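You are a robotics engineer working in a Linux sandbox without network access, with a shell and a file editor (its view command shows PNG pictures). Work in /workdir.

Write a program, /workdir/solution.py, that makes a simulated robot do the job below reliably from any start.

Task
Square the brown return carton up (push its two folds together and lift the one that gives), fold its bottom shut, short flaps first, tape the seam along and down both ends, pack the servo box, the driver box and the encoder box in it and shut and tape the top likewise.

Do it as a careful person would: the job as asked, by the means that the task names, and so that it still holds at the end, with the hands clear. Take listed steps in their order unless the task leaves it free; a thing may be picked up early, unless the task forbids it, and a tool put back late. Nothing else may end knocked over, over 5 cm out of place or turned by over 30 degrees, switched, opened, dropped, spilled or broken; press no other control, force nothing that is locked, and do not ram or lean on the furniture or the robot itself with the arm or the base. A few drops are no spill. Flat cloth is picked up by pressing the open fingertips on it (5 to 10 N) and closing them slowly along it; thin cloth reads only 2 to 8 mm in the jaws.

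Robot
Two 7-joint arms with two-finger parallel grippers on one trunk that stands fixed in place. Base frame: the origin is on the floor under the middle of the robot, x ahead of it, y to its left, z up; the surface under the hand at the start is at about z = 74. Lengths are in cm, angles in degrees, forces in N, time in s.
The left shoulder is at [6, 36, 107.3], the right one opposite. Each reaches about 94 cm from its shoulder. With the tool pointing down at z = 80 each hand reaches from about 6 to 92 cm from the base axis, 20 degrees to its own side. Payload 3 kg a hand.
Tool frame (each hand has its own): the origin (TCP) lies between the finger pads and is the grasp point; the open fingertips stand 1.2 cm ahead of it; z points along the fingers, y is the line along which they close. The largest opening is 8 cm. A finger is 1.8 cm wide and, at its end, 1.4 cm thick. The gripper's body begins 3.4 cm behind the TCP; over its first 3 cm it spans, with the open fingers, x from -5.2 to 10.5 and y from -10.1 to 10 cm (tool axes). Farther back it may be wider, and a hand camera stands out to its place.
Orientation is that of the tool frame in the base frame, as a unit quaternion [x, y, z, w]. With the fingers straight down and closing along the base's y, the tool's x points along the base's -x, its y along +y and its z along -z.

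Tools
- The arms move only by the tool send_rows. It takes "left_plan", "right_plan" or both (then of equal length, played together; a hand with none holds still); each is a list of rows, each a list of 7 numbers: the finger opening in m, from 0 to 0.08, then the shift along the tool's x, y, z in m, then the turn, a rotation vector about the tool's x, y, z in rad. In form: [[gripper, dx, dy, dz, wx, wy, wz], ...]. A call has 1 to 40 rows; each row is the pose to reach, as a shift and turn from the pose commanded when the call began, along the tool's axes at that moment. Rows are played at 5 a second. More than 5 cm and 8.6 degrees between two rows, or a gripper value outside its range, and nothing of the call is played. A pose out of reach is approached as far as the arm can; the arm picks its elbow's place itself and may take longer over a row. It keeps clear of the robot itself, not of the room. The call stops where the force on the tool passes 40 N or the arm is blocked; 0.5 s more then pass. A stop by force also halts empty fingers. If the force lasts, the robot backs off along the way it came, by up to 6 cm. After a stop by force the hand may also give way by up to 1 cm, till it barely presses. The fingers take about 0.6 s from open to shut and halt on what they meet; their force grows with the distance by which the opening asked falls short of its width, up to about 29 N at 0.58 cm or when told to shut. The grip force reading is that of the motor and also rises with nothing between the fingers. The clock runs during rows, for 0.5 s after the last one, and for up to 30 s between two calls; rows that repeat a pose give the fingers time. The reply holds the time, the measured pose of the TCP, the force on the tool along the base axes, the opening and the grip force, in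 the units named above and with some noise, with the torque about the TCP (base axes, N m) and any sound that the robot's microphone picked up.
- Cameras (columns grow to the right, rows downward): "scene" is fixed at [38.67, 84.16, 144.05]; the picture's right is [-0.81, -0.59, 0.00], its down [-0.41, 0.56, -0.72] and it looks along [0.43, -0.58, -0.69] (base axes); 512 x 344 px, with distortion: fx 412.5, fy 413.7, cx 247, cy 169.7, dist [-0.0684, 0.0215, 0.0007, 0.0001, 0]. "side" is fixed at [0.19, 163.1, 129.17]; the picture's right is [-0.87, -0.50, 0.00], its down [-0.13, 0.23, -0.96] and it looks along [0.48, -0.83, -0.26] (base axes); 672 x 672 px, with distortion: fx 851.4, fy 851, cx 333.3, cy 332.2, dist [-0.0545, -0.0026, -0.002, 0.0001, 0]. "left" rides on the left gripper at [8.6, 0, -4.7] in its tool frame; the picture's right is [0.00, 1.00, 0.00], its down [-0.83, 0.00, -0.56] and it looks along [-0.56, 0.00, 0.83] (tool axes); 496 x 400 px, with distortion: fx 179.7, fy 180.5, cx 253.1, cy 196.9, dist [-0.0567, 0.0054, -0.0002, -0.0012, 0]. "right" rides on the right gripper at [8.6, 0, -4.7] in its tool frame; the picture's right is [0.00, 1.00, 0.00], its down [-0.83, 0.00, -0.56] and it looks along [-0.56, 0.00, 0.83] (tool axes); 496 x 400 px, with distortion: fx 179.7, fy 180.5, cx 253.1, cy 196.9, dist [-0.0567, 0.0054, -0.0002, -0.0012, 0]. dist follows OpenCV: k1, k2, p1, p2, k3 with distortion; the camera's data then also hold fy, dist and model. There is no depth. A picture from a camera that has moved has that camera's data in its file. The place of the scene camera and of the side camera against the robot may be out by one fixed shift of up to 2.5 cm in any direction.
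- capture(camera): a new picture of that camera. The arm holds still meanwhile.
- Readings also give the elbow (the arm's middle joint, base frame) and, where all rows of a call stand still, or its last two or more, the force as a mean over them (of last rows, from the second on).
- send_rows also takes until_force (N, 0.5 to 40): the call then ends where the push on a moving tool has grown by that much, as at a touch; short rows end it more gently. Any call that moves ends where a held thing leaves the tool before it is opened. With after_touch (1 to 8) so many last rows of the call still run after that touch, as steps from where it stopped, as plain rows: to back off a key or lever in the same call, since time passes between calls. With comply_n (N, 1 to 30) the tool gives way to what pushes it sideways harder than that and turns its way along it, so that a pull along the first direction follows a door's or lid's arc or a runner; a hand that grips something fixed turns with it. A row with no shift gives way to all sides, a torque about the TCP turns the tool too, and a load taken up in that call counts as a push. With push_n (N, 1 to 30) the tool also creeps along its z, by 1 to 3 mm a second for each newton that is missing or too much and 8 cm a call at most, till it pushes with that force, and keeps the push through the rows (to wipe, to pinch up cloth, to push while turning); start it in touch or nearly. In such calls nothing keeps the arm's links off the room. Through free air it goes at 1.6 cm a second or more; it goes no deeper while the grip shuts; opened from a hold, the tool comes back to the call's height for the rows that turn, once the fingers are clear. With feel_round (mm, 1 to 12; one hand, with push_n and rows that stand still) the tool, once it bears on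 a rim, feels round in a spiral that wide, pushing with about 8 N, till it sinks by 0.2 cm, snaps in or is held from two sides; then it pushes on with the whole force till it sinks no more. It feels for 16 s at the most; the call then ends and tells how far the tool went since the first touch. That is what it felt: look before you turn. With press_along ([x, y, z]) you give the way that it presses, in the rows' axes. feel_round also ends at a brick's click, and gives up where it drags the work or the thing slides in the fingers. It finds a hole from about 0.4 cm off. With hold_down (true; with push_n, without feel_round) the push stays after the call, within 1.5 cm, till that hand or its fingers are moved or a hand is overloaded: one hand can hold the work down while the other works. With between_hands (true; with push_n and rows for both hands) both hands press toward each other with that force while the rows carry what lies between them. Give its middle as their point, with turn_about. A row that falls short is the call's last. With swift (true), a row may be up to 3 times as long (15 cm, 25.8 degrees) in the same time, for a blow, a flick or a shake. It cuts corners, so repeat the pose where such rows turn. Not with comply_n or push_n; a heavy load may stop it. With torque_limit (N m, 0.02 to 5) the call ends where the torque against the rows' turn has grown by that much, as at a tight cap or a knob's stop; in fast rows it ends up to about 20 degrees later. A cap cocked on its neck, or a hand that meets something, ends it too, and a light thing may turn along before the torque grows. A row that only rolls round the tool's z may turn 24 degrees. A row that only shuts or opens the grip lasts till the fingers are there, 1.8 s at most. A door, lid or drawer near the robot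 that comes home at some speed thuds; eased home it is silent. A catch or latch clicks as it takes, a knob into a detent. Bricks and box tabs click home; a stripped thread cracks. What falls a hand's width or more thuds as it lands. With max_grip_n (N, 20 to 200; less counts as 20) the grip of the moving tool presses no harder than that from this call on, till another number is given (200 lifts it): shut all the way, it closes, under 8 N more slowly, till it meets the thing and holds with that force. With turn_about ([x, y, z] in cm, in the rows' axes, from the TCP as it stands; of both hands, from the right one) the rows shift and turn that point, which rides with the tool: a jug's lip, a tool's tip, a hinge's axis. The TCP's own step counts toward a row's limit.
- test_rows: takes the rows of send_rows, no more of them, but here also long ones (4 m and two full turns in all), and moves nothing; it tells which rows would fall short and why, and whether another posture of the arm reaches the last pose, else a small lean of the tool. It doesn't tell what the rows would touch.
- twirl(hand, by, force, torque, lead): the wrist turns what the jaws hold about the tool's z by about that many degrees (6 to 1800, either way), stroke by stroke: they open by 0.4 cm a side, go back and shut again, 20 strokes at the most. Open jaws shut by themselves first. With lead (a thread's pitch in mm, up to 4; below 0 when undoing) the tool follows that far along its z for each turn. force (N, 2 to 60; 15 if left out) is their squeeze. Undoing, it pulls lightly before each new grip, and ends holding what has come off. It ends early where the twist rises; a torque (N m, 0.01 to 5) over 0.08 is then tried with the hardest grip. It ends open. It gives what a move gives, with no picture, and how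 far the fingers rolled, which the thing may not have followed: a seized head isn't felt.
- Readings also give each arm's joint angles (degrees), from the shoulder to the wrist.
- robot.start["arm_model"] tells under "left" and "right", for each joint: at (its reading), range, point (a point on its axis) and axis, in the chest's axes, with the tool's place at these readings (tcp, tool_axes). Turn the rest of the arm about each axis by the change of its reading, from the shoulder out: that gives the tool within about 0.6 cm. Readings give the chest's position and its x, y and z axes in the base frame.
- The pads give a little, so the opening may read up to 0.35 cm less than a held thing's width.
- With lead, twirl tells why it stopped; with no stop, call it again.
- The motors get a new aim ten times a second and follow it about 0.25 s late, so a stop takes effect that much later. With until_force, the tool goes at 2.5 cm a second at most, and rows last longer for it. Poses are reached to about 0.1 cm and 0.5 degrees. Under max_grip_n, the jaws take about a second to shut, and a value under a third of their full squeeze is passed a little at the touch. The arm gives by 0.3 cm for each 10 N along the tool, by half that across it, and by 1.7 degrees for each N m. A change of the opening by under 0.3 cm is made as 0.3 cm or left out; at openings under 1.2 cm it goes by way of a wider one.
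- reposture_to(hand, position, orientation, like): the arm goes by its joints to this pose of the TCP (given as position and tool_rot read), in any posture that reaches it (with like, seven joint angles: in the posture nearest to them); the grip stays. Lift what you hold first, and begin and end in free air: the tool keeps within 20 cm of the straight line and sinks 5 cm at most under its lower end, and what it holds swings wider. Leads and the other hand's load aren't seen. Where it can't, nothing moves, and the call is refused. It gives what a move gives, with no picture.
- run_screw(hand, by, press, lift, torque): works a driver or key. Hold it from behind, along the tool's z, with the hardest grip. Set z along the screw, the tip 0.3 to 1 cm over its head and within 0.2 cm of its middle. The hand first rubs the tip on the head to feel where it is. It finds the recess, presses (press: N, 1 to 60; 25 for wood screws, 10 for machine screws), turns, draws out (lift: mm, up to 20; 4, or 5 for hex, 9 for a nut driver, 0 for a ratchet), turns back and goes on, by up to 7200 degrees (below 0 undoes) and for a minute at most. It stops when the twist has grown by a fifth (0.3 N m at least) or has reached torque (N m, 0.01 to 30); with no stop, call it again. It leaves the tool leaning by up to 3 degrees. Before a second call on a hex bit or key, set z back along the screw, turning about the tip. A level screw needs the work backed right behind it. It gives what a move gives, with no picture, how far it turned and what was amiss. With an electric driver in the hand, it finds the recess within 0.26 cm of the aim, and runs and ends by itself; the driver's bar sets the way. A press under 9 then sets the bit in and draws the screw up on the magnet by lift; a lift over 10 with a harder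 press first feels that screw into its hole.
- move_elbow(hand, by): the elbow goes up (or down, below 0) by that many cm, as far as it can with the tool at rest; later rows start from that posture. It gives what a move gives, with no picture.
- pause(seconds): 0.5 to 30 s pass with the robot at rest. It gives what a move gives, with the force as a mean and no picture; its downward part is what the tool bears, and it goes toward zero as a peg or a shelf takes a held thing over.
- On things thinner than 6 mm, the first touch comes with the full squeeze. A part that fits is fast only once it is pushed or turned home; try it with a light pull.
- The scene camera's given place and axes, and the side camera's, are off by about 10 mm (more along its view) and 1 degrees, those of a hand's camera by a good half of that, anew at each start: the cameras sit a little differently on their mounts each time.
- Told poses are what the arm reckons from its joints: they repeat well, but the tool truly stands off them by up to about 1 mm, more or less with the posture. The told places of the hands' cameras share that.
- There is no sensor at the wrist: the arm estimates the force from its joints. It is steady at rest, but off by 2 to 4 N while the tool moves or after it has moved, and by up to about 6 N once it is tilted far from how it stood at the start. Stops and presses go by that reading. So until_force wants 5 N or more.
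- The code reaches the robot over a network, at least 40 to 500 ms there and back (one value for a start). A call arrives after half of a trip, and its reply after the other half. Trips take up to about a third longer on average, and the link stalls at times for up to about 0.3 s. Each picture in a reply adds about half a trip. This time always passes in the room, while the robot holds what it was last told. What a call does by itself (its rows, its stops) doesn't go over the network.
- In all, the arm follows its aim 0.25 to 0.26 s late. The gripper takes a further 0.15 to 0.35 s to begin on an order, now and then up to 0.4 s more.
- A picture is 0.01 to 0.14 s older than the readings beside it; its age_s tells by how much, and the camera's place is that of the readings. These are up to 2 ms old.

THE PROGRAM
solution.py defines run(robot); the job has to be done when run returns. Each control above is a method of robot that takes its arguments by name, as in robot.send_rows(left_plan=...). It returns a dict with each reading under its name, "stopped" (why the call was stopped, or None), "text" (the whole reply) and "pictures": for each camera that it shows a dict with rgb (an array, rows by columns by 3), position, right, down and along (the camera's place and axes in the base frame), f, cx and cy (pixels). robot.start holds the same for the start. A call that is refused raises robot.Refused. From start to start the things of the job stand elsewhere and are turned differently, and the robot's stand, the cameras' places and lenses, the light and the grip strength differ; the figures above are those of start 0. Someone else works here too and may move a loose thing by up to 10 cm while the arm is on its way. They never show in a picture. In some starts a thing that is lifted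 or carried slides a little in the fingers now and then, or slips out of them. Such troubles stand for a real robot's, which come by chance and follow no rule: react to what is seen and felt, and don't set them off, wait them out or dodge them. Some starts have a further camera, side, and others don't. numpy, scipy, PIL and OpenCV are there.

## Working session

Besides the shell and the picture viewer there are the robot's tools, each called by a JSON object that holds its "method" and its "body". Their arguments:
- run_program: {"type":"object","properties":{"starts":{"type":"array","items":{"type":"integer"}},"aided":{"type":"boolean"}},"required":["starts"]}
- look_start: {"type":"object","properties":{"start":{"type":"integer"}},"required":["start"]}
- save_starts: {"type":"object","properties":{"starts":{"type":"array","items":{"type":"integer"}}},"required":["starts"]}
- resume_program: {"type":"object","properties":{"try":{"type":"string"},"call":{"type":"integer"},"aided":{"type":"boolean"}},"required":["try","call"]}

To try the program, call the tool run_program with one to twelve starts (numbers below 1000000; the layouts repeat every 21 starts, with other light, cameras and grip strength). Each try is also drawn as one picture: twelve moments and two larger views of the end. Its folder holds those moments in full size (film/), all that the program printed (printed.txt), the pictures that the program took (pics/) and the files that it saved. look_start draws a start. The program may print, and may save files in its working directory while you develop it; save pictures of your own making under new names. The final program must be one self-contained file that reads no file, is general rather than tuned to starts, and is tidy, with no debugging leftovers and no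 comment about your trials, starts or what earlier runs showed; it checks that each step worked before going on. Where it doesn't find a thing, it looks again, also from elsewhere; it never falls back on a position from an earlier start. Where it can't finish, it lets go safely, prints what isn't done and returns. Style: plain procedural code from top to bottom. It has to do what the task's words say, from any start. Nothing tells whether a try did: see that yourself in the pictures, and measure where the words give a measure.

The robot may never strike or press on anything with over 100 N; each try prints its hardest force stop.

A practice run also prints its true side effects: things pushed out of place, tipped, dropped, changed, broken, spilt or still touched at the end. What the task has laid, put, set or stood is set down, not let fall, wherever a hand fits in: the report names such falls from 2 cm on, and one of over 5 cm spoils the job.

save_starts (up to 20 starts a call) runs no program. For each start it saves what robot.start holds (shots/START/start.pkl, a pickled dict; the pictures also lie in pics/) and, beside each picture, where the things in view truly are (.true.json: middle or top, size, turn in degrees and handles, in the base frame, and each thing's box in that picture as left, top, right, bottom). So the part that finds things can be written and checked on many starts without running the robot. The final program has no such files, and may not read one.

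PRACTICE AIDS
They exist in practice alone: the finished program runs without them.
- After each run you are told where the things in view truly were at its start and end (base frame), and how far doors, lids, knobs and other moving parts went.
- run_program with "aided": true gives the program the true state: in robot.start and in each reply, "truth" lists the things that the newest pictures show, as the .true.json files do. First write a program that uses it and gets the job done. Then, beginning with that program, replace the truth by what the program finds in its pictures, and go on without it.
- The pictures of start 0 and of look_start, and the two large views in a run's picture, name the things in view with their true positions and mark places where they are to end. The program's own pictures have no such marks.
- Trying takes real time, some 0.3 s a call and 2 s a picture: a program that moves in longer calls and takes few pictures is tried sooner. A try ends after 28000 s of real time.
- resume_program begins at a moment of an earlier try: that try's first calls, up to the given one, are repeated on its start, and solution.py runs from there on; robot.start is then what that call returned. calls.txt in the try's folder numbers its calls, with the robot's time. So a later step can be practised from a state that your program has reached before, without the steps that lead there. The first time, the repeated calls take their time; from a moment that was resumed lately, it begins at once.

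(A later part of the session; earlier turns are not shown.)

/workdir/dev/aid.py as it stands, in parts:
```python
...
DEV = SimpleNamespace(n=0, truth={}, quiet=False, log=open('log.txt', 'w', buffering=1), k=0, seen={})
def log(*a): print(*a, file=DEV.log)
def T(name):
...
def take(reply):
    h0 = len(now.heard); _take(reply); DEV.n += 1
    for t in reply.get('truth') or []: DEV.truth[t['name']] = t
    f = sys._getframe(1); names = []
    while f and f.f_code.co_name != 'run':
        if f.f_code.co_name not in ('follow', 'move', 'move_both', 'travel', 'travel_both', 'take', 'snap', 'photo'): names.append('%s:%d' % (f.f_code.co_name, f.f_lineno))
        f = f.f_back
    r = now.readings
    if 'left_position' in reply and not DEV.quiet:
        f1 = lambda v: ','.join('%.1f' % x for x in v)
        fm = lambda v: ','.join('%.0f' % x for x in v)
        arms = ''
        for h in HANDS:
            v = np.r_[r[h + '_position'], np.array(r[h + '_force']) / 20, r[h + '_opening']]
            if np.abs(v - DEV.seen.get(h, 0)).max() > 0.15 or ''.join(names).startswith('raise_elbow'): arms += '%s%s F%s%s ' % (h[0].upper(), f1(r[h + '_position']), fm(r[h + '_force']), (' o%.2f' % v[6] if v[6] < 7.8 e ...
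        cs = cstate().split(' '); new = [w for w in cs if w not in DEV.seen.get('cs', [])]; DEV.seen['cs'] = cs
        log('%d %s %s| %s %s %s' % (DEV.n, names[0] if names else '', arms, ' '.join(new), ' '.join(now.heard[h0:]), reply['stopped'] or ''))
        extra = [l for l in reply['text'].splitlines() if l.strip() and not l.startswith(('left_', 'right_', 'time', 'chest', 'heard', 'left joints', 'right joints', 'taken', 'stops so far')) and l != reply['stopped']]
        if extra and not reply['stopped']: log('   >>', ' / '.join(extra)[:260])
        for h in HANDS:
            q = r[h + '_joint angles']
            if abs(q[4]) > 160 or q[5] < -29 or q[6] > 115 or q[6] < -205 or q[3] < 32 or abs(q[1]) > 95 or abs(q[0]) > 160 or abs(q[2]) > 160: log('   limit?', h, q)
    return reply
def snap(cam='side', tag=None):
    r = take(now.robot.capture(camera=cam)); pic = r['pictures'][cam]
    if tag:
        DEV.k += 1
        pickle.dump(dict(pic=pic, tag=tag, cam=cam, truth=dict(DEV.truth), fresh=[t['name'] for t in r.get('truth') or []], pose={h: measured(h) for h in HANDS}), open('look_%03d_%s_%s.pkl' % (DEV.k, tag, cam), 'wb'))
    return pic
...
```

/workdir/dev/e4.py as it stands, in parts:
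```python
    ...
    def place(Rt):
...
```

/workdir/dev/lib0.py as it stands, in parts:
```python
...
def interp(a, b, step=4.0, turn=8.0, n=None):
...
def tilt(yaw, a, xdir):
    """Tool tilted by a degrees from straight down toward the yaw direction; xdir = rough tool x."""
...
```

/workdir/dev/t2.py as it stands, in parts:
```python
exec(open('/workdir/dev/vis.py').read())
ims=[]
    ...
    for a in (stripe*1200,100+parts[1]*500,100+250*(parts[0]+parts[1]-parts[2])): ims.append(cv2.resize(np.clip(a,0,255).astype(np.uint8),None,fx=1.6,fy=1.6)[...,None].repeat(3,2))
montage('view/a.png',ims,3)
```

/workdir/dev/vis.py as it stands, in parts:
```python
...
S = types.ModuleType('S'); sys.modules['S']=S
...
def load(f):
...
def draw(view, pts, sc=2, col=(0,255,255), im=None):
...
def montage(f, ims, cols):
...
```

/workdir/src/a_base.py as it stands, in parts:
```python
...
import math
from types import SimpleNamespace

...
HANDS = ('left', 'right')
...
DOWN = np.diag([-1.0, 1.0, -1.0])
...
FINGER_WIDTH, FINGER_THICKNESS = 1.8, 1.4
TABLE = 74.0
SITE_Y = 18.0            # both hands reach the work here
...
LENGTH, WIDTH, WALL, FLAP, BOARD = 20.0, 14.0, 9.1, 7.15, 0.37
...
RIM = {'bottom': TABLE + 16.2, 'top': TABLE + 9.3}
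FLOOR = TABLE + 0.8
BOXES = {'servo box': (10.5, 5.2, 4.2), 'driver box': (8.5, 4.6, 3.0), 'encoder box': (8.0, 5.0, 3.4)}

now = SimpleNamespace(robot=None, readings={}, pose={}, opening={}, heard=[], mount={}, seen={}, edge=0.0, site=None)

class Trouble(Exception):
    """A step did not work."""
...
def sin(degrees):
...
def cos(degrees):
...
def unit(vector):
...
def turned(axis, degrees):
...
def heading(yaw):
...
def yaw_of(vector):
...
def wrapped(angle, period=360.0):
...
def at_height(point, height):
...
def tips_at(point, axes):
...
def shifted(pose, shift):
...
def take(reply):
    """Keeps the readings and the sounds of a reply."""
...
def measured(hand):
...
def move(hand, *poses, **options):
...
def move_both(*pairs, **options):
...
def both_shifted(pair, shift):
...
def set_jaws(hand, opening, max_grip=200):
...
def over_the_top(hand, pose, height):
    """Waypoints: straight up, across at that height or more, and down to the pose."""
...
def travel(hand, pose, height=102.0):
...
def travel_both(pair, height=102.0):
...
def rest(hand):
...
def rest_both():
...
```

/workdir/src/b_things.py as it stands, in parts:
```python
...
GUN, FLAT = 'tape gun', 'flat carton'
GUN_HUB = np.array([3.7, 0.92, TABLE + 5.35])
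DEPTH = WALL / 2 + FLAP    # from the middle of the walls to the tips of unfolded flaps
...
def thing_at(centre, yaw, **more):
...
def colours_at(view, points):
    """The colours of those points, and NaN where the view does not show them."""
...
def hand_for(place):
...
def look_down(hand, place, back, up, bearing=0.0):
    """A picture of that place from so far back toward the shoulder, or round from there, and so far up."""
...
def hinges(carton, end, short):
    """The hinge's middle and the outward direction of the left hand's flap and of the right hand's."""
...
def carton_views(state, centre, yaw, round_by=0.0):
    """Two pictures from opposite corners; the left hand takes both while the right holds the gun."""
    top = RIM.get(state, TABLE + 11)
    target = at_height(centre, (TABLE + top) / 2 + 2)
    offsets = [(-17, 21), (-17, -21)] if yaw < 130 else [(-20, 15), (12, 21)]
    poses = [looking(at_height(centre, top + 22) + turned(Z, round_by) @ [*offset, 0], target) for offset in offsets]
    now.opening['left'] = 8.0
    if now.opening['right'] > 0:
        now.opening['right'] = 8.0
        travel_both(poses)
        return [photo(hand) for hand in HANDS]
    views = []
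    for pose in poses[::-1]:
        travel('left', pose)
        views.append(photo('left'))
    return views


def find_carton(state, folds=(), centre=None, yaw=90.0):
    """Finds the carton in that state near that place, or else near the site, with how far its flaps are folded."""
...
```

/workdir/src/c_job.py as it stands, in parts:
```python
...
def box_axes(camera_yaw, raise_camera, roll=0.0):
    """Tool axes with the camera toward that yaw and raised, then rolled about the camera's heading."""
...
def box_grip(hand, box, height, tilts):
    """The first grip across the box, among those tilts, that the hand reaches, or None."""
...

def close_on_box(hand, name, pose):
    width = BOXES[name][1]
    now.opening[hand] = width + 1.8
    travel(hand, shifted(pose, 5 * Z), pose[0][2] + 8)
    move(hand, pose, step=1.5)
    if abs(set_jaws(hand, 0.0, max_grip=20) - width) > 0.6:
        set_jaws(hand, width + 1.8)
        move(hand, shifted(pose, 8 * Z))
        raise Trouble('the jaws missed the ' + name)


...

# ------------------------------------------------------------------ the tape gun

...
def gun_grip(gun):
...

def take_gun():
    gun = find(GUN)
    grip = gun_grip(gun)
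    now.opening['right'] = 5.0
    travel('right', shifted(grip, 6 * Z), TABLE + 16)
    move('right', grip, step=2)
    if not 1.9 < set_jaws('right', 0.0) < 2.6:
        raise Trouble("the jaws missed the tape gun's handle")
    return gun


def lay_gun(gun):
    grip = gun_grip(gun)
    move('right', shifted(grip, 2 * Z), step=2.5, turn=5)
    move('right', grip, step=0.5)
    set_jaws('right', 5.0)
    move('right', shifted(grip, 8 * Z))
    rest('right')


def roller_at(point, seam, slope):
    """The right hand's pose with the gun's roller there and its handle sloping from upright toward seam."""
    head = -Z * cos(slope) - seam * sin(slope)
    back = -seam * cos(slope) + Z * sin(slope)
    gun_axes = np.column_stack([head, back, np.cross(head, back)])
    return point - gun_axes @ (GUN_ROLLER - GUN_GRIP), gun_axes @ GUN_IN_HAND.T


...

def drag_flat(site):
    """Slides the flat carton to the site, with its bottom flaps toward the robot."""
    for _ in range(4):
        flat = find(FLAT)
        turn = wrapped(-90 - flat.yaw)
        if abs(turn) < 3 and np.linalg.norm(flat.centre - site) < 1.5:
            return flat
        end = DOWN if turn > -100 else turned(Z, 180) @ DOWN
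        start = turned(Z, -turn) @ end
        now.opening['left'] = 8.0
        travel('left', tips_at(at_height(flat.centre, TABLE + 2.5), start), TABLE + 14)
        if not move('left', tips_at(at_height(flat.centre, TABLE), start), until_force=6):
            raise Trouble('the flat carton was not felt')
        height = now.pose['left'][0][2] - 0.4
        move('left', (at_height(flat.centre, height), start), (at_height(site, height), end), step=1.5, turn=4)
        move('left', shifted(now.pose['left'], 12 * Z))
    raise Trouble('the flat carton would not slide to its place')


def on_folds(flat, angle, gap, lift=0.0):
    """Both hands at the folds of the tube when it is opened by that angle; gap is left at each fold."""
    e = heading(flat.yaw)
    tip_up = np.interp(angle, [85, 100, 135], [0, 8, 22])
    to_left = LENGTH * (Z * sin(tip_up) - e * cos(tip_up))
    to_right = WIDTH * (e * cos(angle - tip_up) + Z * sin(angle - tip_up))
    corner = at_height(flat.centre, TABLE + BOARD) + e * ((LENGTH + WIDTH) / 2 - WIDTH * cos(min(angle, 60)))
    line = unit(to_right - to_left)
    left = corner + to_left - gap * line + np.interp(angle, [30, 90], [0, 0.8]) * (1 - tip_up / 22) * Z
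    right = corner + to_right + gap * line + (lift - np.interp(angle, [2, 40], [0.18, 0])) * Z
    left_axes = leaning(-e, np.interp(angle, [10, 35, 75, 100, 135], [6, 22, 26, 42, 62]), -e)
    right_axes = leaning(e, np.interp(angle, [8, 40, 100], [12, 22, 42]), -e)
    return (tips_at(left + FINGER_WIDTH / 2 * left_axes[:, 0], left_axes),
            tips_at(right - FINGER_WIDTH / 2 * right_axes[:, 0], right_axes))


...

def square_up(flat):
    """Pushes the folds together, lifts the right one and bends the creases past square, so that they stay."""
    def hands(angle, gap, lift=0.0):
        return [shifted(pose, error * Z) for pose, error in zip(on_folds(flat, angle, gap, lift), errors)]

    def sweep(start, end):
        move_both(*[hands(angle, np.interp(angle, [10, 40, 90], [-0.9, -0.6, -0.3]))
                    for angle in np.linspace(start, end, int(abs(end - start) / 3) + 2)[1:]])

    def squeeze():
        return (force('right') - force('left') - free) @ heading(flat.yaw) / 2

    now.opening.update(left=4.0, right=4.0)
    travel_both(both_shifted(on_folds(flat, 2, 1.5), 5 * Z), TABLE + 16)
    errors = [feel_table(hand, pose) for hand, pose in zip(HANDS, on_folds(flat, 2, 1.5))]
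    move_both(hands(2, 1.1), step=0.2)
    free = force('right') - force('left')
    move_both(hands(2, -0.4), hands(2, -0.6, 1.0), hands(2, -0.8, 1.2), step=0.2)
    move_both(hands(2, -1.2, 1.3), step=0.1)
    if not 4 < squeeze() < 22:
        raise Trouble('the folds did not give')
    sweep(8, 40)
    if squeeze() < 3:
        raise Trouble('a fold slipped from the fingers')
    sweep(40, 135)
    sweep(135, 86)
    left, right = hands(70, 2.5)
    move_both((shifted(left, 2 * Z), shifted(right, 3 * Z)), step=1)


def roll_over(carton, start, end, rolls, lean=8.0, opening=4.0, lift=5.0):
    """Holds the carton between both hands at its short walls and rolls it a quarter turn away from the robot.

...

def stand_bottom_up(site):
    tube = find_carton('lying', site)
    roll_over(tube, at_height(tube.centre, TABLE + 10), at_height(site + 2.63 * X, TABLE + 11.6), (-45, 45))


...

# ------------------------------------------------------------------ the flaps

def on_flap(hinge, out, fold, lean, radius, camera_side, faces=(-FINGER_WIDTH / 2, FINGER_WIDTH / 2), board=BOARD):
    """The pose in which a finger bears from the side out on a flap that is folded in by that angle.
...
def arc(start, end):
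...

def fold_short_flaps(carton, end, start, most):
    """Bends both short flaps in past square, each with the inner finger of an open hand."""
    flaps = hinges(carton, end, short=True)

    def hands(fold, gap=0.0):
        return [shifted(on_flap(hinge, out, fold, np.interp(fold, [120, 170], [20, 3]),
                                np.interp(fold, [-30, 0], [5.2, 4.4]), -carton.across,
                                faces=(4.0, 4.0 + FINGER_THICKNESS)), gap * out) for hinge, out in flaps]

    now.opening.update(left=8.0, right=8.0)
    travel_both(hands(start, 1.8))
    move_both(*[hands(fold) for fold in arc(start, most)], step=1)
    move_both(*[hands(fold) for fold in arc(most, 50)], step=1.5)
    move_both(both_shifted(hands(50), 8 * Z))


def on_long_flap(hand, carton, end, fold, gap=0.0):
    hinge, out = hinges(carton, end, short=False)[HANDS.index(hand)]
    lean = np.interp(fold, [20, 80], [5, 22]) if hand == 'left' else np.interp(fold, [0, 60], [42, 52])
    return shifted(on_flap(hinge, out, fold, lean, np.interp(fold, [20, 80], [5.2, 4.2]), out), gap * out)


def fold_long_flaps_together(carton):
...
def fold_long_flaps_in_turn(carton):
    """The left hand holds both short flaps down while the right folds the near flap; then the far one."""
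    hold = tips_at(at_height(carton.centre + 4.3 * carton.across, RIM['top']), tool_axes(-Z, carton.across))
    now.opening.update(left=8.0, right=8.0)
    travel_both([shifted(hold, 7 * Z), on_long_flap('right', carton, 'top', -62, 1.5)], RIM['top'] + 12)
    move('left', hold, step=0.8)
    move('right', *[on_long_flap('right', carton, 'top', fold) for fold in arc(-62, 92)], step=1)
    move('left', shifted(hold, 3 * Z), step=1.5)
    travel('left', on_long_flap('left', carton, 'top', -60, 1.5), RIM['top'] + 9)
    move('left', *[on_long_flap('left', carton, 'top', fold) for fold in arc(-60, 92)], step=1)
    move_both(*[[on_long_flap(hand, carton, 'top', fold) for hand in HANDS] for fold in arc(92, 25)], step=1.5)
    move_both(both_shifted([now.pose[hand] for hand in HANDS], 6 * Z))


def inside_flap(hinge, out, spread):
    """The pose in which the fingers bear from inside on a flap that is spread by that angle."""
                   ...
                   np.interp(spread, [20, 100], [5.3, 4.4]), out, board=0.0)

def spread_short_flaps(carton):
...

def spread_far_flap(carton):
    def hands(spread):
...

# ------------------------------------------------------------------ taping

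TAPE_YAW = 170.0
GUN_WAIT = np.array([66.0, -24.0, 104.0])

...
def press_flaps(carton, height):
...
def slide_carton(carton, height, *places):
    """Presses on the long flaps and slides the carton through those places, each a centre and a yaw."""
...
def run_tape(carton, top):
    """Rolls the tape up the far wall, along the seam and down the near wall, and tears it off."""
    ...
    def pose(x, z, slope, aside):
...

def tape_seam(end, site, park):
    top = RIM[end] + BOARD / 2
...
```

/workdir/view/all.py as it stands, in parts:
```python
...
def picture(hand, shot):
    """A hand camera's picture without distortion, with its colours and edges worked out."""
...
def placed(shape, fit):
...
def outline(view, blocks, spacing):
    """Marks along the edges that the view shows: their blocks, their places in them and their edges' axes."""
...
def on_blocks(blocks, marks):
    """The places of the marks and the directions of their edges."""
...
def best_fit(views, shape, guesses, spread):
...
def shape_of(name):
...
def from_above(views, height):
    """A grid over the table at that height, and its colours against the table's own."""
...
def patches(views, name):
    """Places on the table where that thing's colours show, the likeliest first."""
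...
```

```bash
cd /workdir; cp src/c_job.py dev/c_job_v1.txt; python3 - <<'E'
p='/workdir/src/c_job.py'; s=open(p).read()
def sub(a,b,new):
    global s
    i=s.index(a); j=s.index(b,i) if b else len(s); s=s[:i]+new+s[j:]
sub("def close_on_box(","# ------------------------------------------------------------------ the tape gun",'''def pick_up(hand, name, pose, width):
    """Comes down with open jaws to that pose and shuts them on a thing of that width."""
    now.opening[hand] = min(width + (2.8 if name == GUN else 2.2), 8.0)
    travel(hand, shifted(pose, 5 * Z), pose[0][2] + 10)
    if move(hand, pose, step=0.5, until_force=12):
        raise Trouble('the fingers came down on the ' + name)
    if abs(set_jaws(hand, 0.0, max_grip=200 if name == GUN else 20) - width) > 0.5:
        set_jaws(hand, width + 2.2)
        raise Trouble('the jaws missed the ' + name)
    now.held[hand] = SimpleNamespace(name=name, pose=pose, width=width)


def release(hand, gap):
    set_jaws(hand, now.held.pop(hand).width + gap)


def put_down(hand, pose, height):
    """Carries what the hand holds to that pose, lifted by that height, and leaves it there."""
    name = now.held[hand].name
    move(hand, *over_the_top(hand, shifted(pose, 1.2 * Z), pose[0][2] + height), step=2.5, turn=5)
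    move(hand, pose, step=0.4, until_force=14)
    release(hand, 2.2)
    move(hand, shifted(now.pose[hand], 8 * Z))
    now.seen[name] = thing_at(pose[0] + 4 * (name == GUN) * X, 0.0)


def shift_box(name, box):
    """Sets a box down beside the work, its length pointing away from the robot."""
    hand = hand_for(box.centre)
    height = TABLE + max(1.5, BOXES[name][2] - 2.2)
    tilts = sorted(((up, roll) for up in (0, 10, 20, 30, -10) for roll in (0, 8, -8, 16, -16)),
                   key=lambda tilt: abs(tilt[0]) + 2 * abs(tilt[1]))
    grip = box_grip(hand, box, height, tilts)
    if grip is None:
        raise Trouble('the %s is out of reach' % name)
    axes = box_axes(0 if abs(wrapped(grip.yaw)) < 90 else 180, grip.raise_camera)
    pick_up(hand, name, grip.pose, BOXES[name][1])
    put_down(hand, tips_at(at_height(free_place(hand, name, box), height + 0.1), axes), 5.0)


def free_place(hand, name, box):
    """The nearest place beside the work that is clear of the other boxes."""
    if hand == 'right':
        return np.array([now.site[0] - 3, -18.5, 0.0])
    places = [np.array([now.site[0] + x, y, 0.0]) for x in (-1, 6, 13) for y in range(58, 78, 3)]
    others = [now.seen[other].centre for other in BOXES if other != name and other in now.seen]
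    places = [place for place in places if all(np.linalg.norm(place - other) > 11.5 for other in others)]
    return min(places, key=lambda place: np.linalg.norm(place - box.centre) + 3 * place[0])


def in_the_way(name, box):
    length, width, _ = BOXES[name]
    half_x = (length * abs(cos(box.yaw)) + width * abs(sin(box.yaw))) / 2
    half_y = (length * abs(sin(box.yaw)) + width * abs(cos(box.yaw))) / 2
    beside = box.centre[1] - SITE_Y
    if beside < 0:
        return beside + half_y > -33.0
    return beside - half_y < (30.0 if box.centre[0] - half_x < now.site[0] + 13 else 22.0)


def move_aside(name):
    if name in now.seen and not in_the_way(name, now.seen[name]):
        return
    box = find(name)
    if in_the_way(name, box):
        shift_box(name, box)
        if in_the_way(name, find(name)):
            raise Trouble('the %s is still in the way' % name)
    rest(hand_for(box.centre))


# Along the carton from its middle, the hand's roll, and the fingertips' height over the carton's floor.
PACKING = {'servo box': (5.3, 22, 3.7), 'driver box': (-5.7, -16, 3.1), 'encoder box': (-0.9, -3, 3.75)}


def pack(name):
    """Lowers a box into the carton, lying across it, until the hand's body is nearly on the rim."""
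    along, roll, height = PACKING[name]
    carton = look_at_carton('top', SPREAD)
    rest_both()
    for _ in range(2):
        box = find(name)
        hand = hand_for(box.centre)
        grip = box_grip(hand, box, TABLE + BOXES[name][2] - 1.05, [(9, 0)])
        if grip:
            break
        shift_box(name, box)
    else:
        raise Trouble('the %s is out of reach' % name)
    pick_up(hand, name, grip.pose, BOXES[name][1])
    down = tips_at(at_height(carton.centre + along * carton.along + 0.4 * carton.across, FLOOR + height),
                   box_axes(yaw_of(carton.across), 9, roll))
    above = at_height(down[0], RIM['top'] + 10), down[1]
    move(hand, shifted(grip.pose, Z), step=0.5)
    move(hand, (at_height(grip.pose[0], above[0][2]), grip.pose[1]), above, step=3, turn=6)
    move(hand, down, step=0.5, until_force=9)
    if now.pose[hand][0][2] > down[0][2] + 1.2:
        raise Trouble('the %s did not go into the carton' % name)
    release(hand, 0.6)
    move(hand, shifted(now.pose[hand], 2 * Z - down[1][:, 2]), step=0.6)
    move(hand, shifted(now.pose[hand], 12 * Z), step=2)
    now.seen.pop(name)
    look_down(hand, carton.centre, 5, 24)
    rest(hand)


''')
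sub("def take_gun(","def roller_at(",'''def take_gun():
    gun = find(GUN)
    pick_up('right', GUN, gun_grip(gun), 2.25)
    now.gun_home = now.gun_home or gun
    move('right', shifted(now.pose['right'], 2.5 * Z), step=0.5)


def lay_gun(place):
    put_down('right', gun_grip(place), 2.5)
    gun = find(GUN)
    rest('right')
    if np.linalg.norm(gun.centre - place.centre) > 2.5 or abs(wrapped(gun.yaw - place.yaw)) > 12:
        raise Trouble('the tape gun does not lie where it should')


def gun_park():
    return thing_at([now.site[0] + 13, -7.5], 0.0)


def park_gun():
    take_gun()
    lay_gun(gun_park())


''')
sub("def drag_flat(","def on_folds(",'''def drag_flat():
    """Slides the flat carton to the site, with its bottom flaps toward the robot."""
    for _ in range(4):
        flat = find(FLAT)
        turn = wrapped(-90 - flat.yaw)
        if abs(turn) < 3 and np.linalg.norm(flat.centre - now.site) < 1.5:
            return flat
        end = DOWN if turn > -100 else turned(Z, 180) @ DOWN
        start = turned(Z, -turn) @ end
        travel('left', tips_at(at_height(flat.centre, TABLE + 2.8), start), TABLE + 14)
        if not move('left', tips_at(at_height(flat.centre, TABLE), start), until_force=6):
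            raise Trouble('the flat carton was not felt')
        height = now.pose['left'][0][2] - 0.4
        on_the_way = [(at_height(now.site, height), start)] if abs(turn) > 40 else []
        move('left', (at_height(flat.centre, height), start), *on_the_way, (at_height(now.site, height), end),
             step=1.5, turn=4)
        move('left', shifted(now.pose['left'], 12 * Z))
        now.seen[FLAT] = thing_at(now.site, -90.0)
    raise Trouble('the flat carton would not slide to its place')


''')
s=s.replace("def square_up(flat):","def square_up():").replace('''    now.opening.update(left=4.0, right=4.0)
    travel_both(both_shifted(on_folds''','''    flat = drag_flat()
    rest_both()
    now.opening.update(left=4.0, right=4.0)
    travel_both(both_shifted(on_folds''')
s=s.replace('''shifted(right, 3 * Z)), step=1)
''','''shifted(right, 3 * Z)), step=1)
    del now.seen[FLAT]
    if abs(check_carton('open').shear) > 16:
        raise Trouble('the carton sprang back')
''')
sub("def stand_bottom_up(","# ------------------------------------------------------------------ the flaps",'''def stand_bottom_up():
    tube = look_at_carton('open')
    roll_over(tube, at_height(tube.centre, TABLE + 10), at_height(now.site + 2.63 * X, TABLE + 11.6), (-45, 45))
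    check_carton('bottom', UNFOLDED)


def lay_on_wall():
    carton = look_at_carton('bottom', SHUT)
    roll_over(carton, at_height(carton.centre - 2.6 * carton.across, TABLE + 11.6), at_height(now.site, TABLE + 10),
              (-45, 45))
    check_carton('half shut')


def stand_upright():
    carton = look_at_carton('half shut')
    roll_over(carton, at_height(carton.centre - 1.6 * carton.across, TABLE + 10.9),
              at_height(now.site + 3.5 * X, TABLE + 6.9), (-78, 12), lean=14, opening=2.5, lift=3.5)
    check_carton('top', UNFOLDED)


''')
sub("def fold_short_flaps(","def on_long_flap(",'''def fold_short_flaps(carton, most):
    """Bends both short flaps in past square, each with the inner finger of an open hand."""
    flaps = hinges(carton, carton.state, short=True)
    start = min(*carton.folds[:2], 10) - 8

    def hands(fold, gap=0.0):
        return [shifted(on_flap(hinge, out, fold, np.interp(fold, [120, 170], [20, 3]),
                                np.interp(fold, [-30, 0], [5.2, 4.4]), -carton.across,
                                faces=(4.0, 4.0 + FINGER_THICKNESS)), gap * out) for hinge, out in flaps]

    now.opening.update(left=8.0, right=8.0)
    travel_both(hands(start, 1.5))
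    move_both(*[hands(fold) for fold in arc(start, most)], step=1)
    move_both(*[hands(fold) for fold in arc(most, 50)], step=1.5)
    move_both(both_shifted(hands(50), 8 * Z))


''')
s=s.replace("on_long_flap('right', carton, 'top', -62, 1.5)","on_long_flap('right', carton, 'top', near, 1.5)").replace("arc(-62, 92)","arc(near, 92)")
s=s.replace("on_long_flap('left', carton, 'top', -60, 1.5)","on_long_flap('left', carton, 'top', far, 1.5)").replace("arc(-60, 92)","arc(far, 92)")
s=s.replace("    hold = tips_at(at_height(carton.centre + 4.3","    far, near = np.minimum(carton.folds[2:], 10) - 8\n    hold = tips_at(at_height(carton.centre + 4.3")
s=s.replace("def inside_flap(",'''def shut_bottom():
    carton = look_at_carton('bottom', UNFOLDED)
    if max(carton.folds[2:]) < 20:
        fold_short_flaps(carton, 170)
        carton = find_carton('bottom', (92, 92, 0, 0))
        if min(carton.folds[:2]) < 78:
            raise Trouble('the short flaps did not stay down')
    fold_long_flaps_together(carton)
    check_folds('bottom', FOLDED, 20)


def shut_top():
    carton = look_at_carton('top', SPREAD)
    if max(carton.folds[2:]) < 15:
        fold_short_flaps(carton, 120)
        carton = find_carton('top', (48, 48, *SPREAD[2:]))
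        if min(carton.folds[:2]) < 30:
            raise Trouble('the short flaps did not stay in')
    fold_long_flaps_in_turn(carton)
    check_folds('top', FOLDED, 15)


def check_folds(end, folds, least):
    if min(check_carton(end, folds).folds[2:]) < least:
        raise Trouble('the long flaps did not stay in')


def inside_flap(''')
s=s.replace("def spread_far_flap(","def spread_long_flaps(")
s=s.replace('''

# ------------------------------------------------------------------ taping
''','''

def open_top():
    """Bends the top flaps outward, so that a hand gets down to the rim."""
    carton = look_at_carton('top', UNFOLDED)
    if max(carton.folds[:2]) > -40:
        spread_short_flaps(carton)
        carton = find_carton('top', (*SPREAD[:2], 0, 0))
    if max(carton.folds[2:]) > -35:
        spread_long_flaps(carton)
    if max(check_carton('top', SPREAD).folds) > -35:
        raise Trouble('the top flaps did not stay open')


# ------------------------------------------------------------------ taping
''')
sub("def tape_seam(",None,'''def bare_spots(carton):
    """The places along the seam and down both end walls where the pictures show no orange tape."""
    top, wall = RIM[carton.state] + BOARD, LENGTH / 2 + BOARD
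    places = [(x, top, Z) for x in np.arange(-9, 10, 2)]
    places += [(side * wall, top - down, side * carton.along) for side in (-1, 1) for down in (1.3, 3.2)]
    bare, values = [], []
    for x, height, facing in places:
        point = at_height(carton.centre + x * carton.along, height)
        view = max(carton.views, key=lambda view: unit(view.eye - point) @ facing)
        yellow = colours_at(view, point + np.array([-5.5, -0.5, 0.5, 5.5])[:, None] * carton.across)[:, 2]
        values.append(yellow)
        if not min(yellow[1:3]) > min(yellow[[0, 3]]) + 0.15:
            bare.append(point)
    now.debug = np.array(values).T
    return bare


def tape_seam(end, last_y):
    """Slides the carton to where the gun reaches both ends, tapes it and slides it back to that y."""
    top = RIM[end] + BOARD / 2
    bench, back = np.array([max(now.site[0], 66.0), -2.0, 0.0]), np.array([now.site[0], last_y, 0.0])
    carton = look_at_carton(end, FOLDED)
    rest('left')
    take_gun()
    waiting = GUN_WAIT, now.pose['right'][1]
    move('right', waiting, step=2.5)
    slide_carton(carton, top + 0.3, (bench, TAPE_YAW))
    carton = find_carton(end, FOLDED, bench, TAPE_YAW - 6)
    press_flaps(carton, top + 0.2)
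    run_tape(carton, top)
    move('right', waiting, step=3, turn=6)
    carton = find_carton(end, SHUT, carton.centre, carton.yaw)
    slide_carton(carton, top + 0.05, (back, carton.yaw), (back, 88.0))
    carton = check_carton(end, SHUT, back)
    rest('left')
    if bare_spots(carton):
        print('bare')
    lay_gun(gun_park() if end == 'bottom' else now.gun_home)


# ------------------------------------------------------------------ the job

def let_go():
    """Puts back what a hand still holds and brings both hands up and out of the way."""
    for hand in HANDS:
        if hand in now.held and now.readings[hand + '_opening'] < 1:
            del now.held[hand]
        if hand not in now.held:
            rest(hand)
    for hand, held in list(now.held.items()):
        put_down(hand, held.pose, 24.0)
        rest(hand)


def steps():
    return [
        ('finding the table and the things', find_table),
        *[('moving the %s aside' % name, partial(move_aside, name)) for name in BOXES],
        ('laying the tape gun ready', park_gun),
        ('squaring the carton up', square_up),
        ('standing it bottom up', stand_bottom_up),
        ('folding its bottom shut', shut_bottom),
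        ('taping its bottom', partial(tape_seam, 'bottom', SITE_Y)),
        ('laying it on its wall', lay_on_wall),
        ('standing it upright', stand_upright),
        ('opening its top', open_top),
        *[('packing the ' + name, partial(pack, name)) for name in BOXES],
        ('folding its top shut', shut_top),
        ('taping its top', lambda: tape_seam('top', max(SITE_Y, now.gun_home.centre[1] + 22))),
    ]
''')
open(p,'w').write(s)
p='/workdir/src/b_things.py'; s=open(p).read()
s=s.replace("GUN_HUB =","""# How far the left, right, far and near flap are folded in.
UNFOLDED, FOLDED, SHUT, SPREAD = (0, 0, 0, 0), (88, 88, 38, 38), (90, 90, 90, 90), (-65, -65, -52, -52)
GUN_HUB =""",1)
s=s.replace("if now.opening['right'] > 0:","if 'right' not in now.held:")
s+='''

def check_carton(*description):
    """Finds the carton after a step and keeps the result for the next."""
    now.carton = find_carton(*description)
    return now.carton


def look_at_carton(*description):
    """The carton as the last check found it if nothing has touched it since, or else as it is found anew."""
    carton, now.carton = now.carton, None
    return carton or find_carton(*description)
'''
open(p,'w').write(s)
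p='/workdir/src/a_base.py'; s=open(p).read()
s=s.replace("now = SimpleNamespace(robot=None, readings={}, pose={}, opening={}, heard=[], mount={}, seen={}, edge=0.0, site=None)",
"""now = SimpleNamespace(robot=None, readings={}, pose={}, opening={}, heard=[], held={}, mount={}, seen={},
                      edge=None, site=None, carton=None, gun_home=None)""").replace("from types","from functools import partial\nfrom types")
open(p,'w').write(s)
# dev harness
p='/workdir/dev/aid.py'; s=open(p).read()
s=s[:s.index("def snap(cam")]
s=s.replace("'take', 'snap', 'photo')","'take', 'photo', '_photo', 'set_jaws')")
s+='''_photo, _find, _find_carton, _fit_carton, _bare = photo, find, find_carton, fit_carton, bare_spots
def photo(hand):
    r = take(now.robot.capture(camera=hand)); pic = r['pictures'][hand]; f = sys._getframe(1); tag = 'x'
    while f:
        n = f.f_code.co_name
        if n == 'survey': tag = 'survey'; break
        if n == 'find' and 'name' in f.f_locals: tag = f.f_locals['name'].split()[0]; break
        if n == 'carton_views': tag = f.f_locals['state'].split()[0]; break
        if n == 'pack': tag = 'inside'; break
        f = f.f_back
    DEV.k += 1
    pickle.dump(dict(pic=pic, tag=tag, cam=hand, truth=dict(DEV.truth), fresh=[t['name'] for t in r.get('truth') or []], pose={h: measured(h) for h in HANDS}, call=DEV.n, edge=now.edge, mount=dict(now.mount)), open('look_%03d_%s_%s.pkl' % (DEV.k, tag, hand), 'wb'))
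    return picture(hand, pic)
def find(name):
    x = _find(name); t = T({GUN: 'red tape gun', FLAT: 'brown return carton'}.get(name, name)); err = ''
    if t: err = 'err %s %.1f' % ((x.centre - t['centre'] - 7 * (name == FLAT) * heading(t['yaw']))[:2], wrapped(x.yaw - t['yaw'], 180 if name in BOXES else 360))
    log('   found', name, x.centre[:2], '%.0f s%.2f' % (x.yaw, x.score), err)
    return x
def true_carton(state):
    t = T('brown return carton'); yaw = 90 + wrapped(t['yaw'] - 90, 180)
    if yaw < 30: yaw += 180
    c = np.array(t['centre']); ac = np.cross(heading(yaw), Z)
    if state == 'bottom': c = c + 7.18 * ac
    if state == 'top': c = c - 7.18 * ac
    if T('left wall'): c = c - heading(t['yaw']) * 7 * sin(T('left wall')['now'] - 90)
    return thing_at(c, yaw)
def fit_carton(views, state, expected, folds, reach):
    x = _fit_carton(views, state, expected, folds, reach); err = ''
    pickle.dump(dict(state=state, expected=(expected.centre, expected.yaw), folds=folds, reach=reach, looks=(DEV.k - 1, DEV.k)), open('fit_%03d.pkl' % DEV.k, 'wb'))
    if T('brown return carton'):
        t = true_carton(state); err = 'err %s %.1f' % ((x.centre - t.centre)[:2], x.yaw - t.yaw)
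        if state in RIM: err += ' true %s' % [round((T('%s %s flap' % (n, state)) or {'now': 999})['now']) for n in ('left', 'right', *(('back', 'front') if state == 'bottom' else ('front', 'back')))]
    log('   carton', state, x.centre[:2], '%.0f sh%.0f s%.2f' % (x.yaw, x.shear, x.score), x.folds.round().astype(int), err)
    return x
def bare_spots(carton):
    b = _bare(carton); log('   bare', len(b), '\\n', now.debug); return b
def begin(robot):
    now.robot = robot; now.readings.update(robot.start)
    for h in HANDS:
        now.pose[h] = measured(h); o = robot.start[h + '_opening']; now.opening[h] = 8.0 if o > 7.8 else o; now.mount[h] = np.zeros(6)
    for t in robot.start.get('truth') or []: DEV.truth[t['name']] = t
def mark(i, s):
    log('####', i, s, 't=%.0f' % now.readings['time'])
    keep = {k: getattr(now, k) for k in ('held', 'mount', 'seen', 'edge', 'site', 'gun_home')}
    pickle.dump((DEV.n, keep), open('state_%02d.pkl' % i, 'wb'))
'''
open(p,'w').write(s)
E
cat > dev/drv.py <<'E'
def run(robot):
    begin(robot)
    if STATE:
        import base64; DEV.n, keep = pickle.loads(base64.b64decode(STATE)); vars(now).update(keep)
    job = steps()
    try:
        for i in range(FROM, min(TO + 1, len(job))):
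            for attempt in range(TRIES):
                try:
                    job[i][1](); mark(i + 1, job[i][0]); break
                except Trouble as e:
                    print('TROUBLE', i, DEV.n, str(e)[:120]); log('TROUBLE', e)
                    if attempt + 1 < TRIES: let_go()
            else: break
    except Exception as e:
        import traceback; log(traceback.format_exc()); print('CRASH', i, repr(e)[:150])
E
cat > dev/go <<'E'
#!/usr/bin/env python3
"""go FROM TO [run] [tries]: builds the stage driver; with a run, its state before step FROM"""
import sys, glob, base64, pickle, ast
a = sys.argv[1:]; st = ''
if len(a) > 2 and a[2] != '-':
    raw = open(glob.glob('/workdir/runs/%s*/state_%02d.pkl' % (a[2], int(a[0])))[0], 'rb').read(); st = base64.b64encode(raw).decode(); print('resume at call', pickle.loads(raw)[0])
s = ''.join(open(f).read() for f in sorted(glob.glob('/workdir/src/*.py')) + ['/workdir/dev/aid.py', '/workdir/dev/drv.py'])
s += 'FROM, TO, TRIES, STATE = %s, %s, %s, %r\n' % (a[0], a[1], a[3] if len(a) > 3 else 1, st)
ast.parse(s); open('/workdir/solution.py', 'w').write(s)
E
dev/go 0 99; python3 -m pyflakes solution.py 2>&1 | head
```

```text
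python3.13: No module named pyflakes
```

{"method": "run_program", "body": {"starts": [0,2], "aided": true}}

```text
start 0: the program ran to its end; ended at 315 s after 203 calls; force stops 0; side effects: none; picture: runs/055_start0/film.png
truly, at the start (base frame, cm): brown return carton middle [72.8, 29.0, 74.2], turned -94.0 degrees; servo box middle [73.6, 58.6, 76.1], turned 101.0 degrees; brown return carton inside top [68.8, 29.3, 81.3], turned -94.0 degrees; driver box middle [85.3, 44.8, 75.5], turned 25.0 degrees; encoder box middle [78.9, -17.8, 75.7], turned -143.0 degrees; brown return carton right bottom flap middle [63.8, 12.6, 74.4], turned to -0.0 degrees (shut 90.0, open 0.0); brown return carton back bottom flap middle [63.7, 15.7, 75.1], turned to 0.0 degrees (shut 90.0, open 0.0); brown return carton back wall middle [71.8, 15.1, 75.1], turned to 178.0 degrees (shut 90.0, open 0.0); brown return carton back top flap middle [79.9, 14.5, 75.1], turned to 0.0 degrees (shut 90.0, open 0.0); red tape gun middle [84.8, -1.1, 76.9], turned -6.0 degrees; brown return carton front bottom flap middle [64.7, 29.6, 74.2], turned to 0.0 degrees (shut 90.0, open 0.0); brown return carton left bottom flap middle [65.3, 32.6, 74.8], turned to 0.0 degrees (shut 90.0, open 0.0); brown return carton left wall middle [73.0, 32.0, 74.8], turned to 2.0 degrees (shut 90.0, open 0.0); brown return carton front top flap middle [80.9, 28.5, 74.2], turned to 0.0 degrees (shut 90.0, open 0.0)
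truly, at the end (base frame, cm): brown return carton middle [68.2, 25.3, 74.2], turned -90.0 degrees; servo box middle [73.6, 58.6, 76.1], turned 101.0 degrees; brown return carton inside top [64.2, 25.3, 81.3], turned -90.0 degrees; driver box middle [67.1, 69.9, 75.5], turned 0.0 degrees; encoder box middle [65.3, -18.5, 75.7], turned -180.0 degrees; brown return carton left bottom flap middle [60.4, 28.3, 74.8], turned to 0.0 degrees (shut 90.0, open 0.0); brown return carton left wall middle [68.2, 28.3, 74.8], turned to 2.0 degrees (shut 90.0, open 0.0); brown return carton front bottom flap middle [60.0, 25.3, 74.2], turned to 0.0 degrees (shut 90.0, open 0.0); brown return carton left top flap middle [75.9, 28.2, 74.8], turned to 0.0 degrees (shut 90.0, open 0.0); brown return carton right bottom flap middle [60.3, 8.3, 74.4], turned to -0.0 degrees (shut 90.0, open 0.0); red tape gun middle [81.3, -7.6, 76.9], turned 0.0 degrees; brown return carton front top flap middle [76.3, 25.2, 74.2], turned to 0.0 degrees (shut 90.0, open 0.0); brown return carton right wall middle [68.0, 8.3, 74.4], turned to 2.0 degrees (shut 90.0, open 0.0); brown return carton back bottom flap middle [59.9, 11.3, 75.1], turned to 0.0 degrees (shut 90.0, open 0.0); brown return carton back wall middle [68.1, 11.3, 75.1], turned to 178.0 degrees (shut 90.0, open 0.0)
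truly, parts that move: brown return carton right bottom flap turns from 90 (shut) to 0 (open) degrees: -0 at the start, -0 to -0 on the way, -0 at the end; brown return carton back bottom flap turns from 90 (shut) to 0 (open) degrees: 0 at the start, 0 to 0 on the way, 0 at the end; brown return carton back wall turns from 90 (shut) to 0 (open) degrees: 178 at the start, 178 to 178 on the way, 178 at the end; brown return carton back top flap turns from 90 (shut) to 0 (open) degrees: 0 at the start, 0 to 0 on the way, 0 at the end; brown return carton front bottom flap turns from 90 (shut) to 0 (open) degrees: 0 at the start, 0 to 0 on the way, 0 at the end; brown return carton left bottom flap turns from 90 (shut) to 0 (open) degrees: 0 at the start, 0 to 0 on the way, 0 at the end; brown return carton left wall turns from 90 (shut) to 0 (open) degrees: 2 at the start, 2 to 2 on the way, 2 at the end; brown return carton front top flap turns from 90 (shut) to 0 (open) degrees: 0 at the start, 0 to 0 on the way, 0 at the end
TROUBLE 5 203 the flat carton was not found

start 2: the program ran to its end; ended at 276 s after 174 calls; force stops 0; side effects: none; picture: runs/055_start2/film.png
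truly, at the start (base frame, cm): brown return carton middle [74.2, 39.1, 74.2], turned -84.0 degrees; servo box middle [74.1, 72.5, 76.1], turned 40.0 degrees; brown return carton inside top [70.3, 38.7, 81.3], turned -84.0 degrees; driver box middle [78.6, 60.9, 75.5], turned -18.0 degrees; encoder box middle [62.2, -16.1, 75.7], turned 139.0 degrees; brown return carton right bottom flap middle [68.3, 21.4, 74.4], turned to -0.0 degrees (shut 90.0, open 0.0); brown return carton back bottom flap middle [67.6, 24.3, 75.1], turned to 0.0 degrees (shut 90.0, open 0.0); red tape gun middle [75.2, 2.4, 76.9], turned 2.0 degrees; brown return carton back wall middle [75.7, 25.2, 75.1], turned to 178.0 degrees (shut 90.0, open 0.0); brown return carton left bottom flap middle [66.2, 41.3, 74.8], turned to 0.0 degrees (shut 90.0, open 0.0); brown return carton front bottom flap middle [66.1, 38.2, 74.2], turned to 0.0 degrees (shut 90.0, open 0.0)
truly, at the end (base frame, cm): brown return carton middle [63.3, 25.1, 74.2], turned -90.0 degrees; servo box middle [74.1, 72.5, 76.1], turned 40.0 degrees; brown return carton inside top [59.3, 25.1, 81.3], turned -90.0 degrees; driver box middle [78.6, 60.9, 75.5], turned -18.0 degrees; encoder box middle [60.7, -18.4, 75.7], turned 180.0 degrees; brown return carton left bottom flap middle [55.5, 28.1, 74.8], turned to 0.0 degrees (shut 90.0, open 0.0); brown return carton left wall middle [63.2, 28.1, 74.8], turned to 2.0 degrees (shut 90.0, open 0.0); brown return carton left top flap middle [71.0, 28.2, 74.8], turned to 0.0 degrees (shut 90.0, open 0.0); brown return carton front bottom flap middle [55.1, 25.1, 74.2], turned to 0.0 degrees (shut 90.0, open 0.0); red tape gun middle [76.6, -7.4, 76.9], turned 0.0 degrees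; brown return carton front top flap middle [71.4, 25.2, 74.2], turned to 0.0 degrees (shut 90.0, open 0.0); brown return carton right bottom flap middle [55.6, 8.1, 74.4], turned to -0.0 degrees (shut 90.0, open 0.0); brown return carton right wall middle [63.3, 8.1, 74.4], turned to 2.0 degrees (shut 90.0, open 0.0); brown return carton back bottom flap middle [55.2, 11.1, 75.1], turned to 0.0 degrees (shut 90.0, open 0.0); brown return carton back wall middle [63.3, 11.1, 75.1], turned to 178.0 degrees (shut 90.0, open 0.0)
truly, parts that move: brown return carton right bottom flap turns from 90 (shut) to 0 (open) degrees: -0 at the start, -0 to -0 on the way, -0 at the end; brown return carton back bottom flap turns from 90 (shut) to 0 (open) degrees: 0 at the start, 0 to 0 on the way, 0 at the end; brown return carton back wall turns from 90 (shut) to 0 (open) degrees: 178 at the start, 178 to 178 on the way, 178 at the end; brown return carton left bottom flap turns from 90 (shut) to 0 (open) degrees: 0 at the start, 0 to 0 on the way, 0 at the end; brown return carton front bottom flap turns from 90 (shut) to 0 (open) degrees: 0 at the start, 0 to 0 on the way, 0 at the end; brown return carton left wall turns from 90 (shut) to 0 (open) degrees: 2 at the start, 2 to 2 on the way, 2 at the end; brown return carton left top flap turns from 90 (shut) to 0 (open) degrees: 0 at the start, 0 to 0 on the way, 0 at the end; brown return carton front top flap turns from 90 (shut) to 0 (open) degrees: 0 at the start, 0 to 0 on the way, 0 at the end
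TROUBLE 5 174 the flat carton was not found
```

```bash
cd /workdir; for r in runs/055*; do grep -E "found|carton [a-z]|TROUBLE|####|Error" $r/log.txt | cut -c1-150; done
```

```text
#### 1 finding the table and the things t=24
#### 2 moving the servo box aside t=24
   found driver box [85.43 44.75] 25 s0.83 err [ 0.13 -0.05] -0.3
   found driver box [67.22 69.83] -0 s0.81 err [ 0.12 -0.07] -0.0
#### 3 moving the driver box aside t=69
   found encoder box [ 78.84 -17.73] 37 s0.74 err [-0.06  0.07] 0.1
   found encoder box [ 65.23 -18.5 ] -0 s0.68 err [-0.07 -0.  ] -0.2
#### 4 moving the encoder box aside t=132
   found tape gun [84.7  -1.06] -6 s0.87 err [-0.1   0.04] -0.1
   found tape gun [81.18 -7.54] -0 s0.90 err [-0.12  0.06] -0.4
#### 5 laying the tape gun ready t=164
   found flat carton [72.47 21.69] -94 s0.84 err [ 0.16 -0.32] -0.1
TROUBLE the flat carton was not found
#### 1 finding the table and the things t=27
#### 2 moving the servo box aside t=27
#### 3 moving the driver box aside t=27
   found encoder box [ 61.78 -16.26] 139 s0.64 err [-0.42 -0.16] -0.1
   found encoder box [ 60.61 -18.32] -1 s0.72 err [-0.09  0.08] -0.6
#### 4 moving the encoder box aside t=64
   found tape gun [74.99  2.48] 2 s0.92 err [-0.21  0.08] -0.4
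   found tape gun [76.48 -7.34] -0 s0.91 err [-0.12  0.06] -0.1
#### 5 laying the tape gun ready t=96
   found flat carton [75.1  32.03] -84 s0.72 err [ 0.17 -0.11] -0.0
   found flat carton [64.25 18.44] -85 s0.73 err [ 0.04 -0.08] 0.0
TROUBLE the flat carton was not found
```

```bash
cd /workdir; cat > dev/t.py <<'E'
exec(open('/workdir/dev/vis.py').read())
ims=[]
for run in sorted(glob.glob('runs/055*')):
    fs=sorted(glob.glob(run+'/look*flat*'))
    for k in range(0,len(fs),2):
        d=pickle.load(open(fs[k],'rb')); S.now.mount.update(d['mount']); S.now.edge=d['edge']
        vs=[load(f) for f in fs[k:k+2]]; t=vs[1].truth['brown return carton']; g=np.r_[(np.array(t['centre'])+7*S.heading(t['yaw']))[:2],t['yaw']]
        sh=S.shape_of(S.FLAT); sc,fit=S.best_fit(vs,sh,[g],[2,2,10])
        print(run,k,[p[:2]-g[:2] for p in S.patches(vs,S.FLAT)],'%.2f'%sc,fit-g)
        if k==2 and run[-1]=='0' or k==4:
            for v in vs: B=S.placed(sh,fit); ims.append(draw(v,S.on_blocks(B,S.outline(v,B,1))[0],1))
        if k==2:
            grid,c=S.from_above(vs,.9); i,j=int((g[0]-S.now.edge+2)*2),int((g[1]+45)*2); print(c[i,j],c[i+30,j],c[i,j+50])
montage('view/a.png',ims,4)
E
python3 dev/t.py; grep -B3 -A8 "encoder box \[ 78" runs/055_start0/log.txt | cut -c1-150; dev/lg 200 055_start0 | sed -n 20,45p | cut -c1-140
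```

```text
runs/055_start0 0 [array([-0.18, -0.52]), array([ 20.82, -37.02])] 0.84 [ 0.17 -0.17 -0.05]
runs/055_start0 2 [array([-11.57,  -1.3 ]), array([ 23.93, -33.8 ])] 0.80 [ 0.09 -0.22 -0.37]
[-0.48  0.2   0.24] [-0.01  0.    0.01] [0.09 0.   0.01]
runs/055_start0 4 [array([-4.07, 76.2 ])] 0.00 [0. 0. 0.]
runs/055_start0 6 [array([-2.07, 76.2 ])] 0.00 [0. 0. 0.]
runs/055_start2 0 [array([-0.05,  0.86])] 0.72 [ 0.17 -0.11 -0.02]
runs/055_start2 2 [array([-2.83,  0.47]), array([ 26.17, -34.03])] 0.73 [ 0.04 -0.08  0.  ]
[-0.5   0.18  0.24] [-0.07  0.02  0.03] [ 0.08 -0.01 -0.  ]
runs/055_start2 4 [array([-11.42,  -1.1 ]), array([ 26.58, -33.6 ])] 0.71 [ 0.06 -0.09  0.24]
runs/055_start2 6 [array([21.58, 33.9 ]), array([-11.42,  55.4 ])] 0.00 [0. 0. 0.]
runs/055_start2 8 [array([12.58, 36.4 ]), array([-11.42,  51.9 ])] 0.00 [0. 0. 0.]
runs/055_start2 10 [array([25.08, 33.4 ]), array([-11.42,  57.9 ])] 0.00 [0. 0. 0.]
#### 3 moving the driver box aside t=69
38 look_down:592 R78.6,-18.1,89.4 F0,0,0 |   
40 look_down:592 R78.4,-17.8,89.4 F-0,-0,0 |   
   found encoder box [ 78.84 -17.73] 37 s0.74 err [-0.06  0.07] 0.1
42 pick_up:713 R78.9,-17.7,81.7 F0,-2,1 o7.19 |   
43 pick_up:714 R78.8,-17.7,76.6 F-1,-1,1 o7.19 |   
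44 pick_up:716 R78.8,-17.7,76.6 F-2,-1,1 o4.93 | [encod_78.9,-17.7,75.7_y-143_t0]  
45 put_down:729 R65.2,-18.6,78.0 F-1,-1,-2 o4.93 | [encod_65.3,-18.6,77.1_y-180_t0]  
46 put_down:730 R65.2,-18.5,76.8 F-0,-0,0 o4.93 | [encod_65.3,-18.5,75.9_y-180_t0]  
47 release:723 R65.2,-18.5,76.8 F-1,-2,1 o7.22 | [encod_65.3,-18.5,75.7_y-180_t0]  
48 put_down:732 R65.1,-18.5,84.8 F0,-1,-0 o7.22 |   
49 look_down:592 R65.0,-18.8,89.4 F-0,-2,1 |   
31 release:723 L66.9,70.0,76.8 F2,-0,3 o6.80 q-50,51,22 | [drive_67.1,69.9,75.5_y0_t0]  
32 put_down:732 L66.9,70.0,84.9 F1,-2,-0 o6.80 q-54,42,26 |   
33 look_down:592 L66.6,70.2,89.4 F0,0,1 |   
35 look_down:592 L66.6,69.8,89.3 F0,1,2 |   
   found driver box [67.22 69.83] -0 s0.81 err [ 0.12 -0.07] -0.0
37 rest:225 L58.0,46.0,105.9 F0,0,1 |   
#### 3 moving the driver box aside t=69
38 look_down:592 R78.6,-18.1,89.4 F0,0,0 |   
40 look_down:592 R78.4,-17.8,89.4 F-0,-0,0 |   
   found encoder box [ 78.84 -17.73] 37 s0.74 err [-0.06  0.07] 0.1
42 pick_up:713 R78.9,-17.7,81.7 F0,-2,1 o7.19 |   
43 pick_up:714 R78.8,-17.7,76.6 F-1,-1,1 o7.19 |   
44 pick_up:716 R78.8,-17.7,76.6 F-2,-1,1 o4.93 | [encod_78.9,-17.7,75.7_y-143_t0]  
45 put_down:729 R65.2,-18.6,78.0 F-1,-1,-2 o4.93 | [encod_65.3,-18.6,77.1_y-180_t0]  
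46 put_down:730 R65.2,-18.5,76.8 F-0,-0,0 o4.93 | [encod_65.3,-18.5,75.9_y-180_t0]  
47 release:723 R65.2,-18.5,76.8 F-1,-2,1 o7.22 | [encod_65.3,-18.5,75.7_y-180_t0]  
48 put_down:732 R65.1,-18.5,84.8 F0,-1,-0 o7.22 |   
49 look_down:592 R65.0,-18.8,89.4 F-0,-2,1 |   
51 look_down:592 R64.7,-18.6,89.3 F-1,-1,-0 |   
53 rest_both:231 R56.0,-18.0,105.9 F-0,-1,1 |   
54 survey:559 L59.0,46.0,107.1 F2,-0,-0 R58.8,-12.4,107.0 F-1,-1,0 |   
57 survey:559 L62.4,62.9,105.8 F0,-0,2 R63.0,1.6,105.2 F-0,-1,-1 |   
60 survey:559 L74.8,62.7,103.1 F-1,-0,2 R65.6,-11.8,102.1 F1,-0,1 |   
63 survey:559 L72.2,35.0,105.1 F2,-0,1 R71.8,-16.7,102.5 F-1,-0,-0 q-13,26,32 |   
66 survey:559 L60.2,31.3,105.9 F2,0,0 R61.9,-22.4,104.3 F-0,-2,-0 q-20,0,32 |   
69 survey:559 L59.6,35.9,102.6 F3,-2,1 q30,-8,-29 R58.8,-1.9,102.9 F-2,-1,-1 q3,8,27 |   
```

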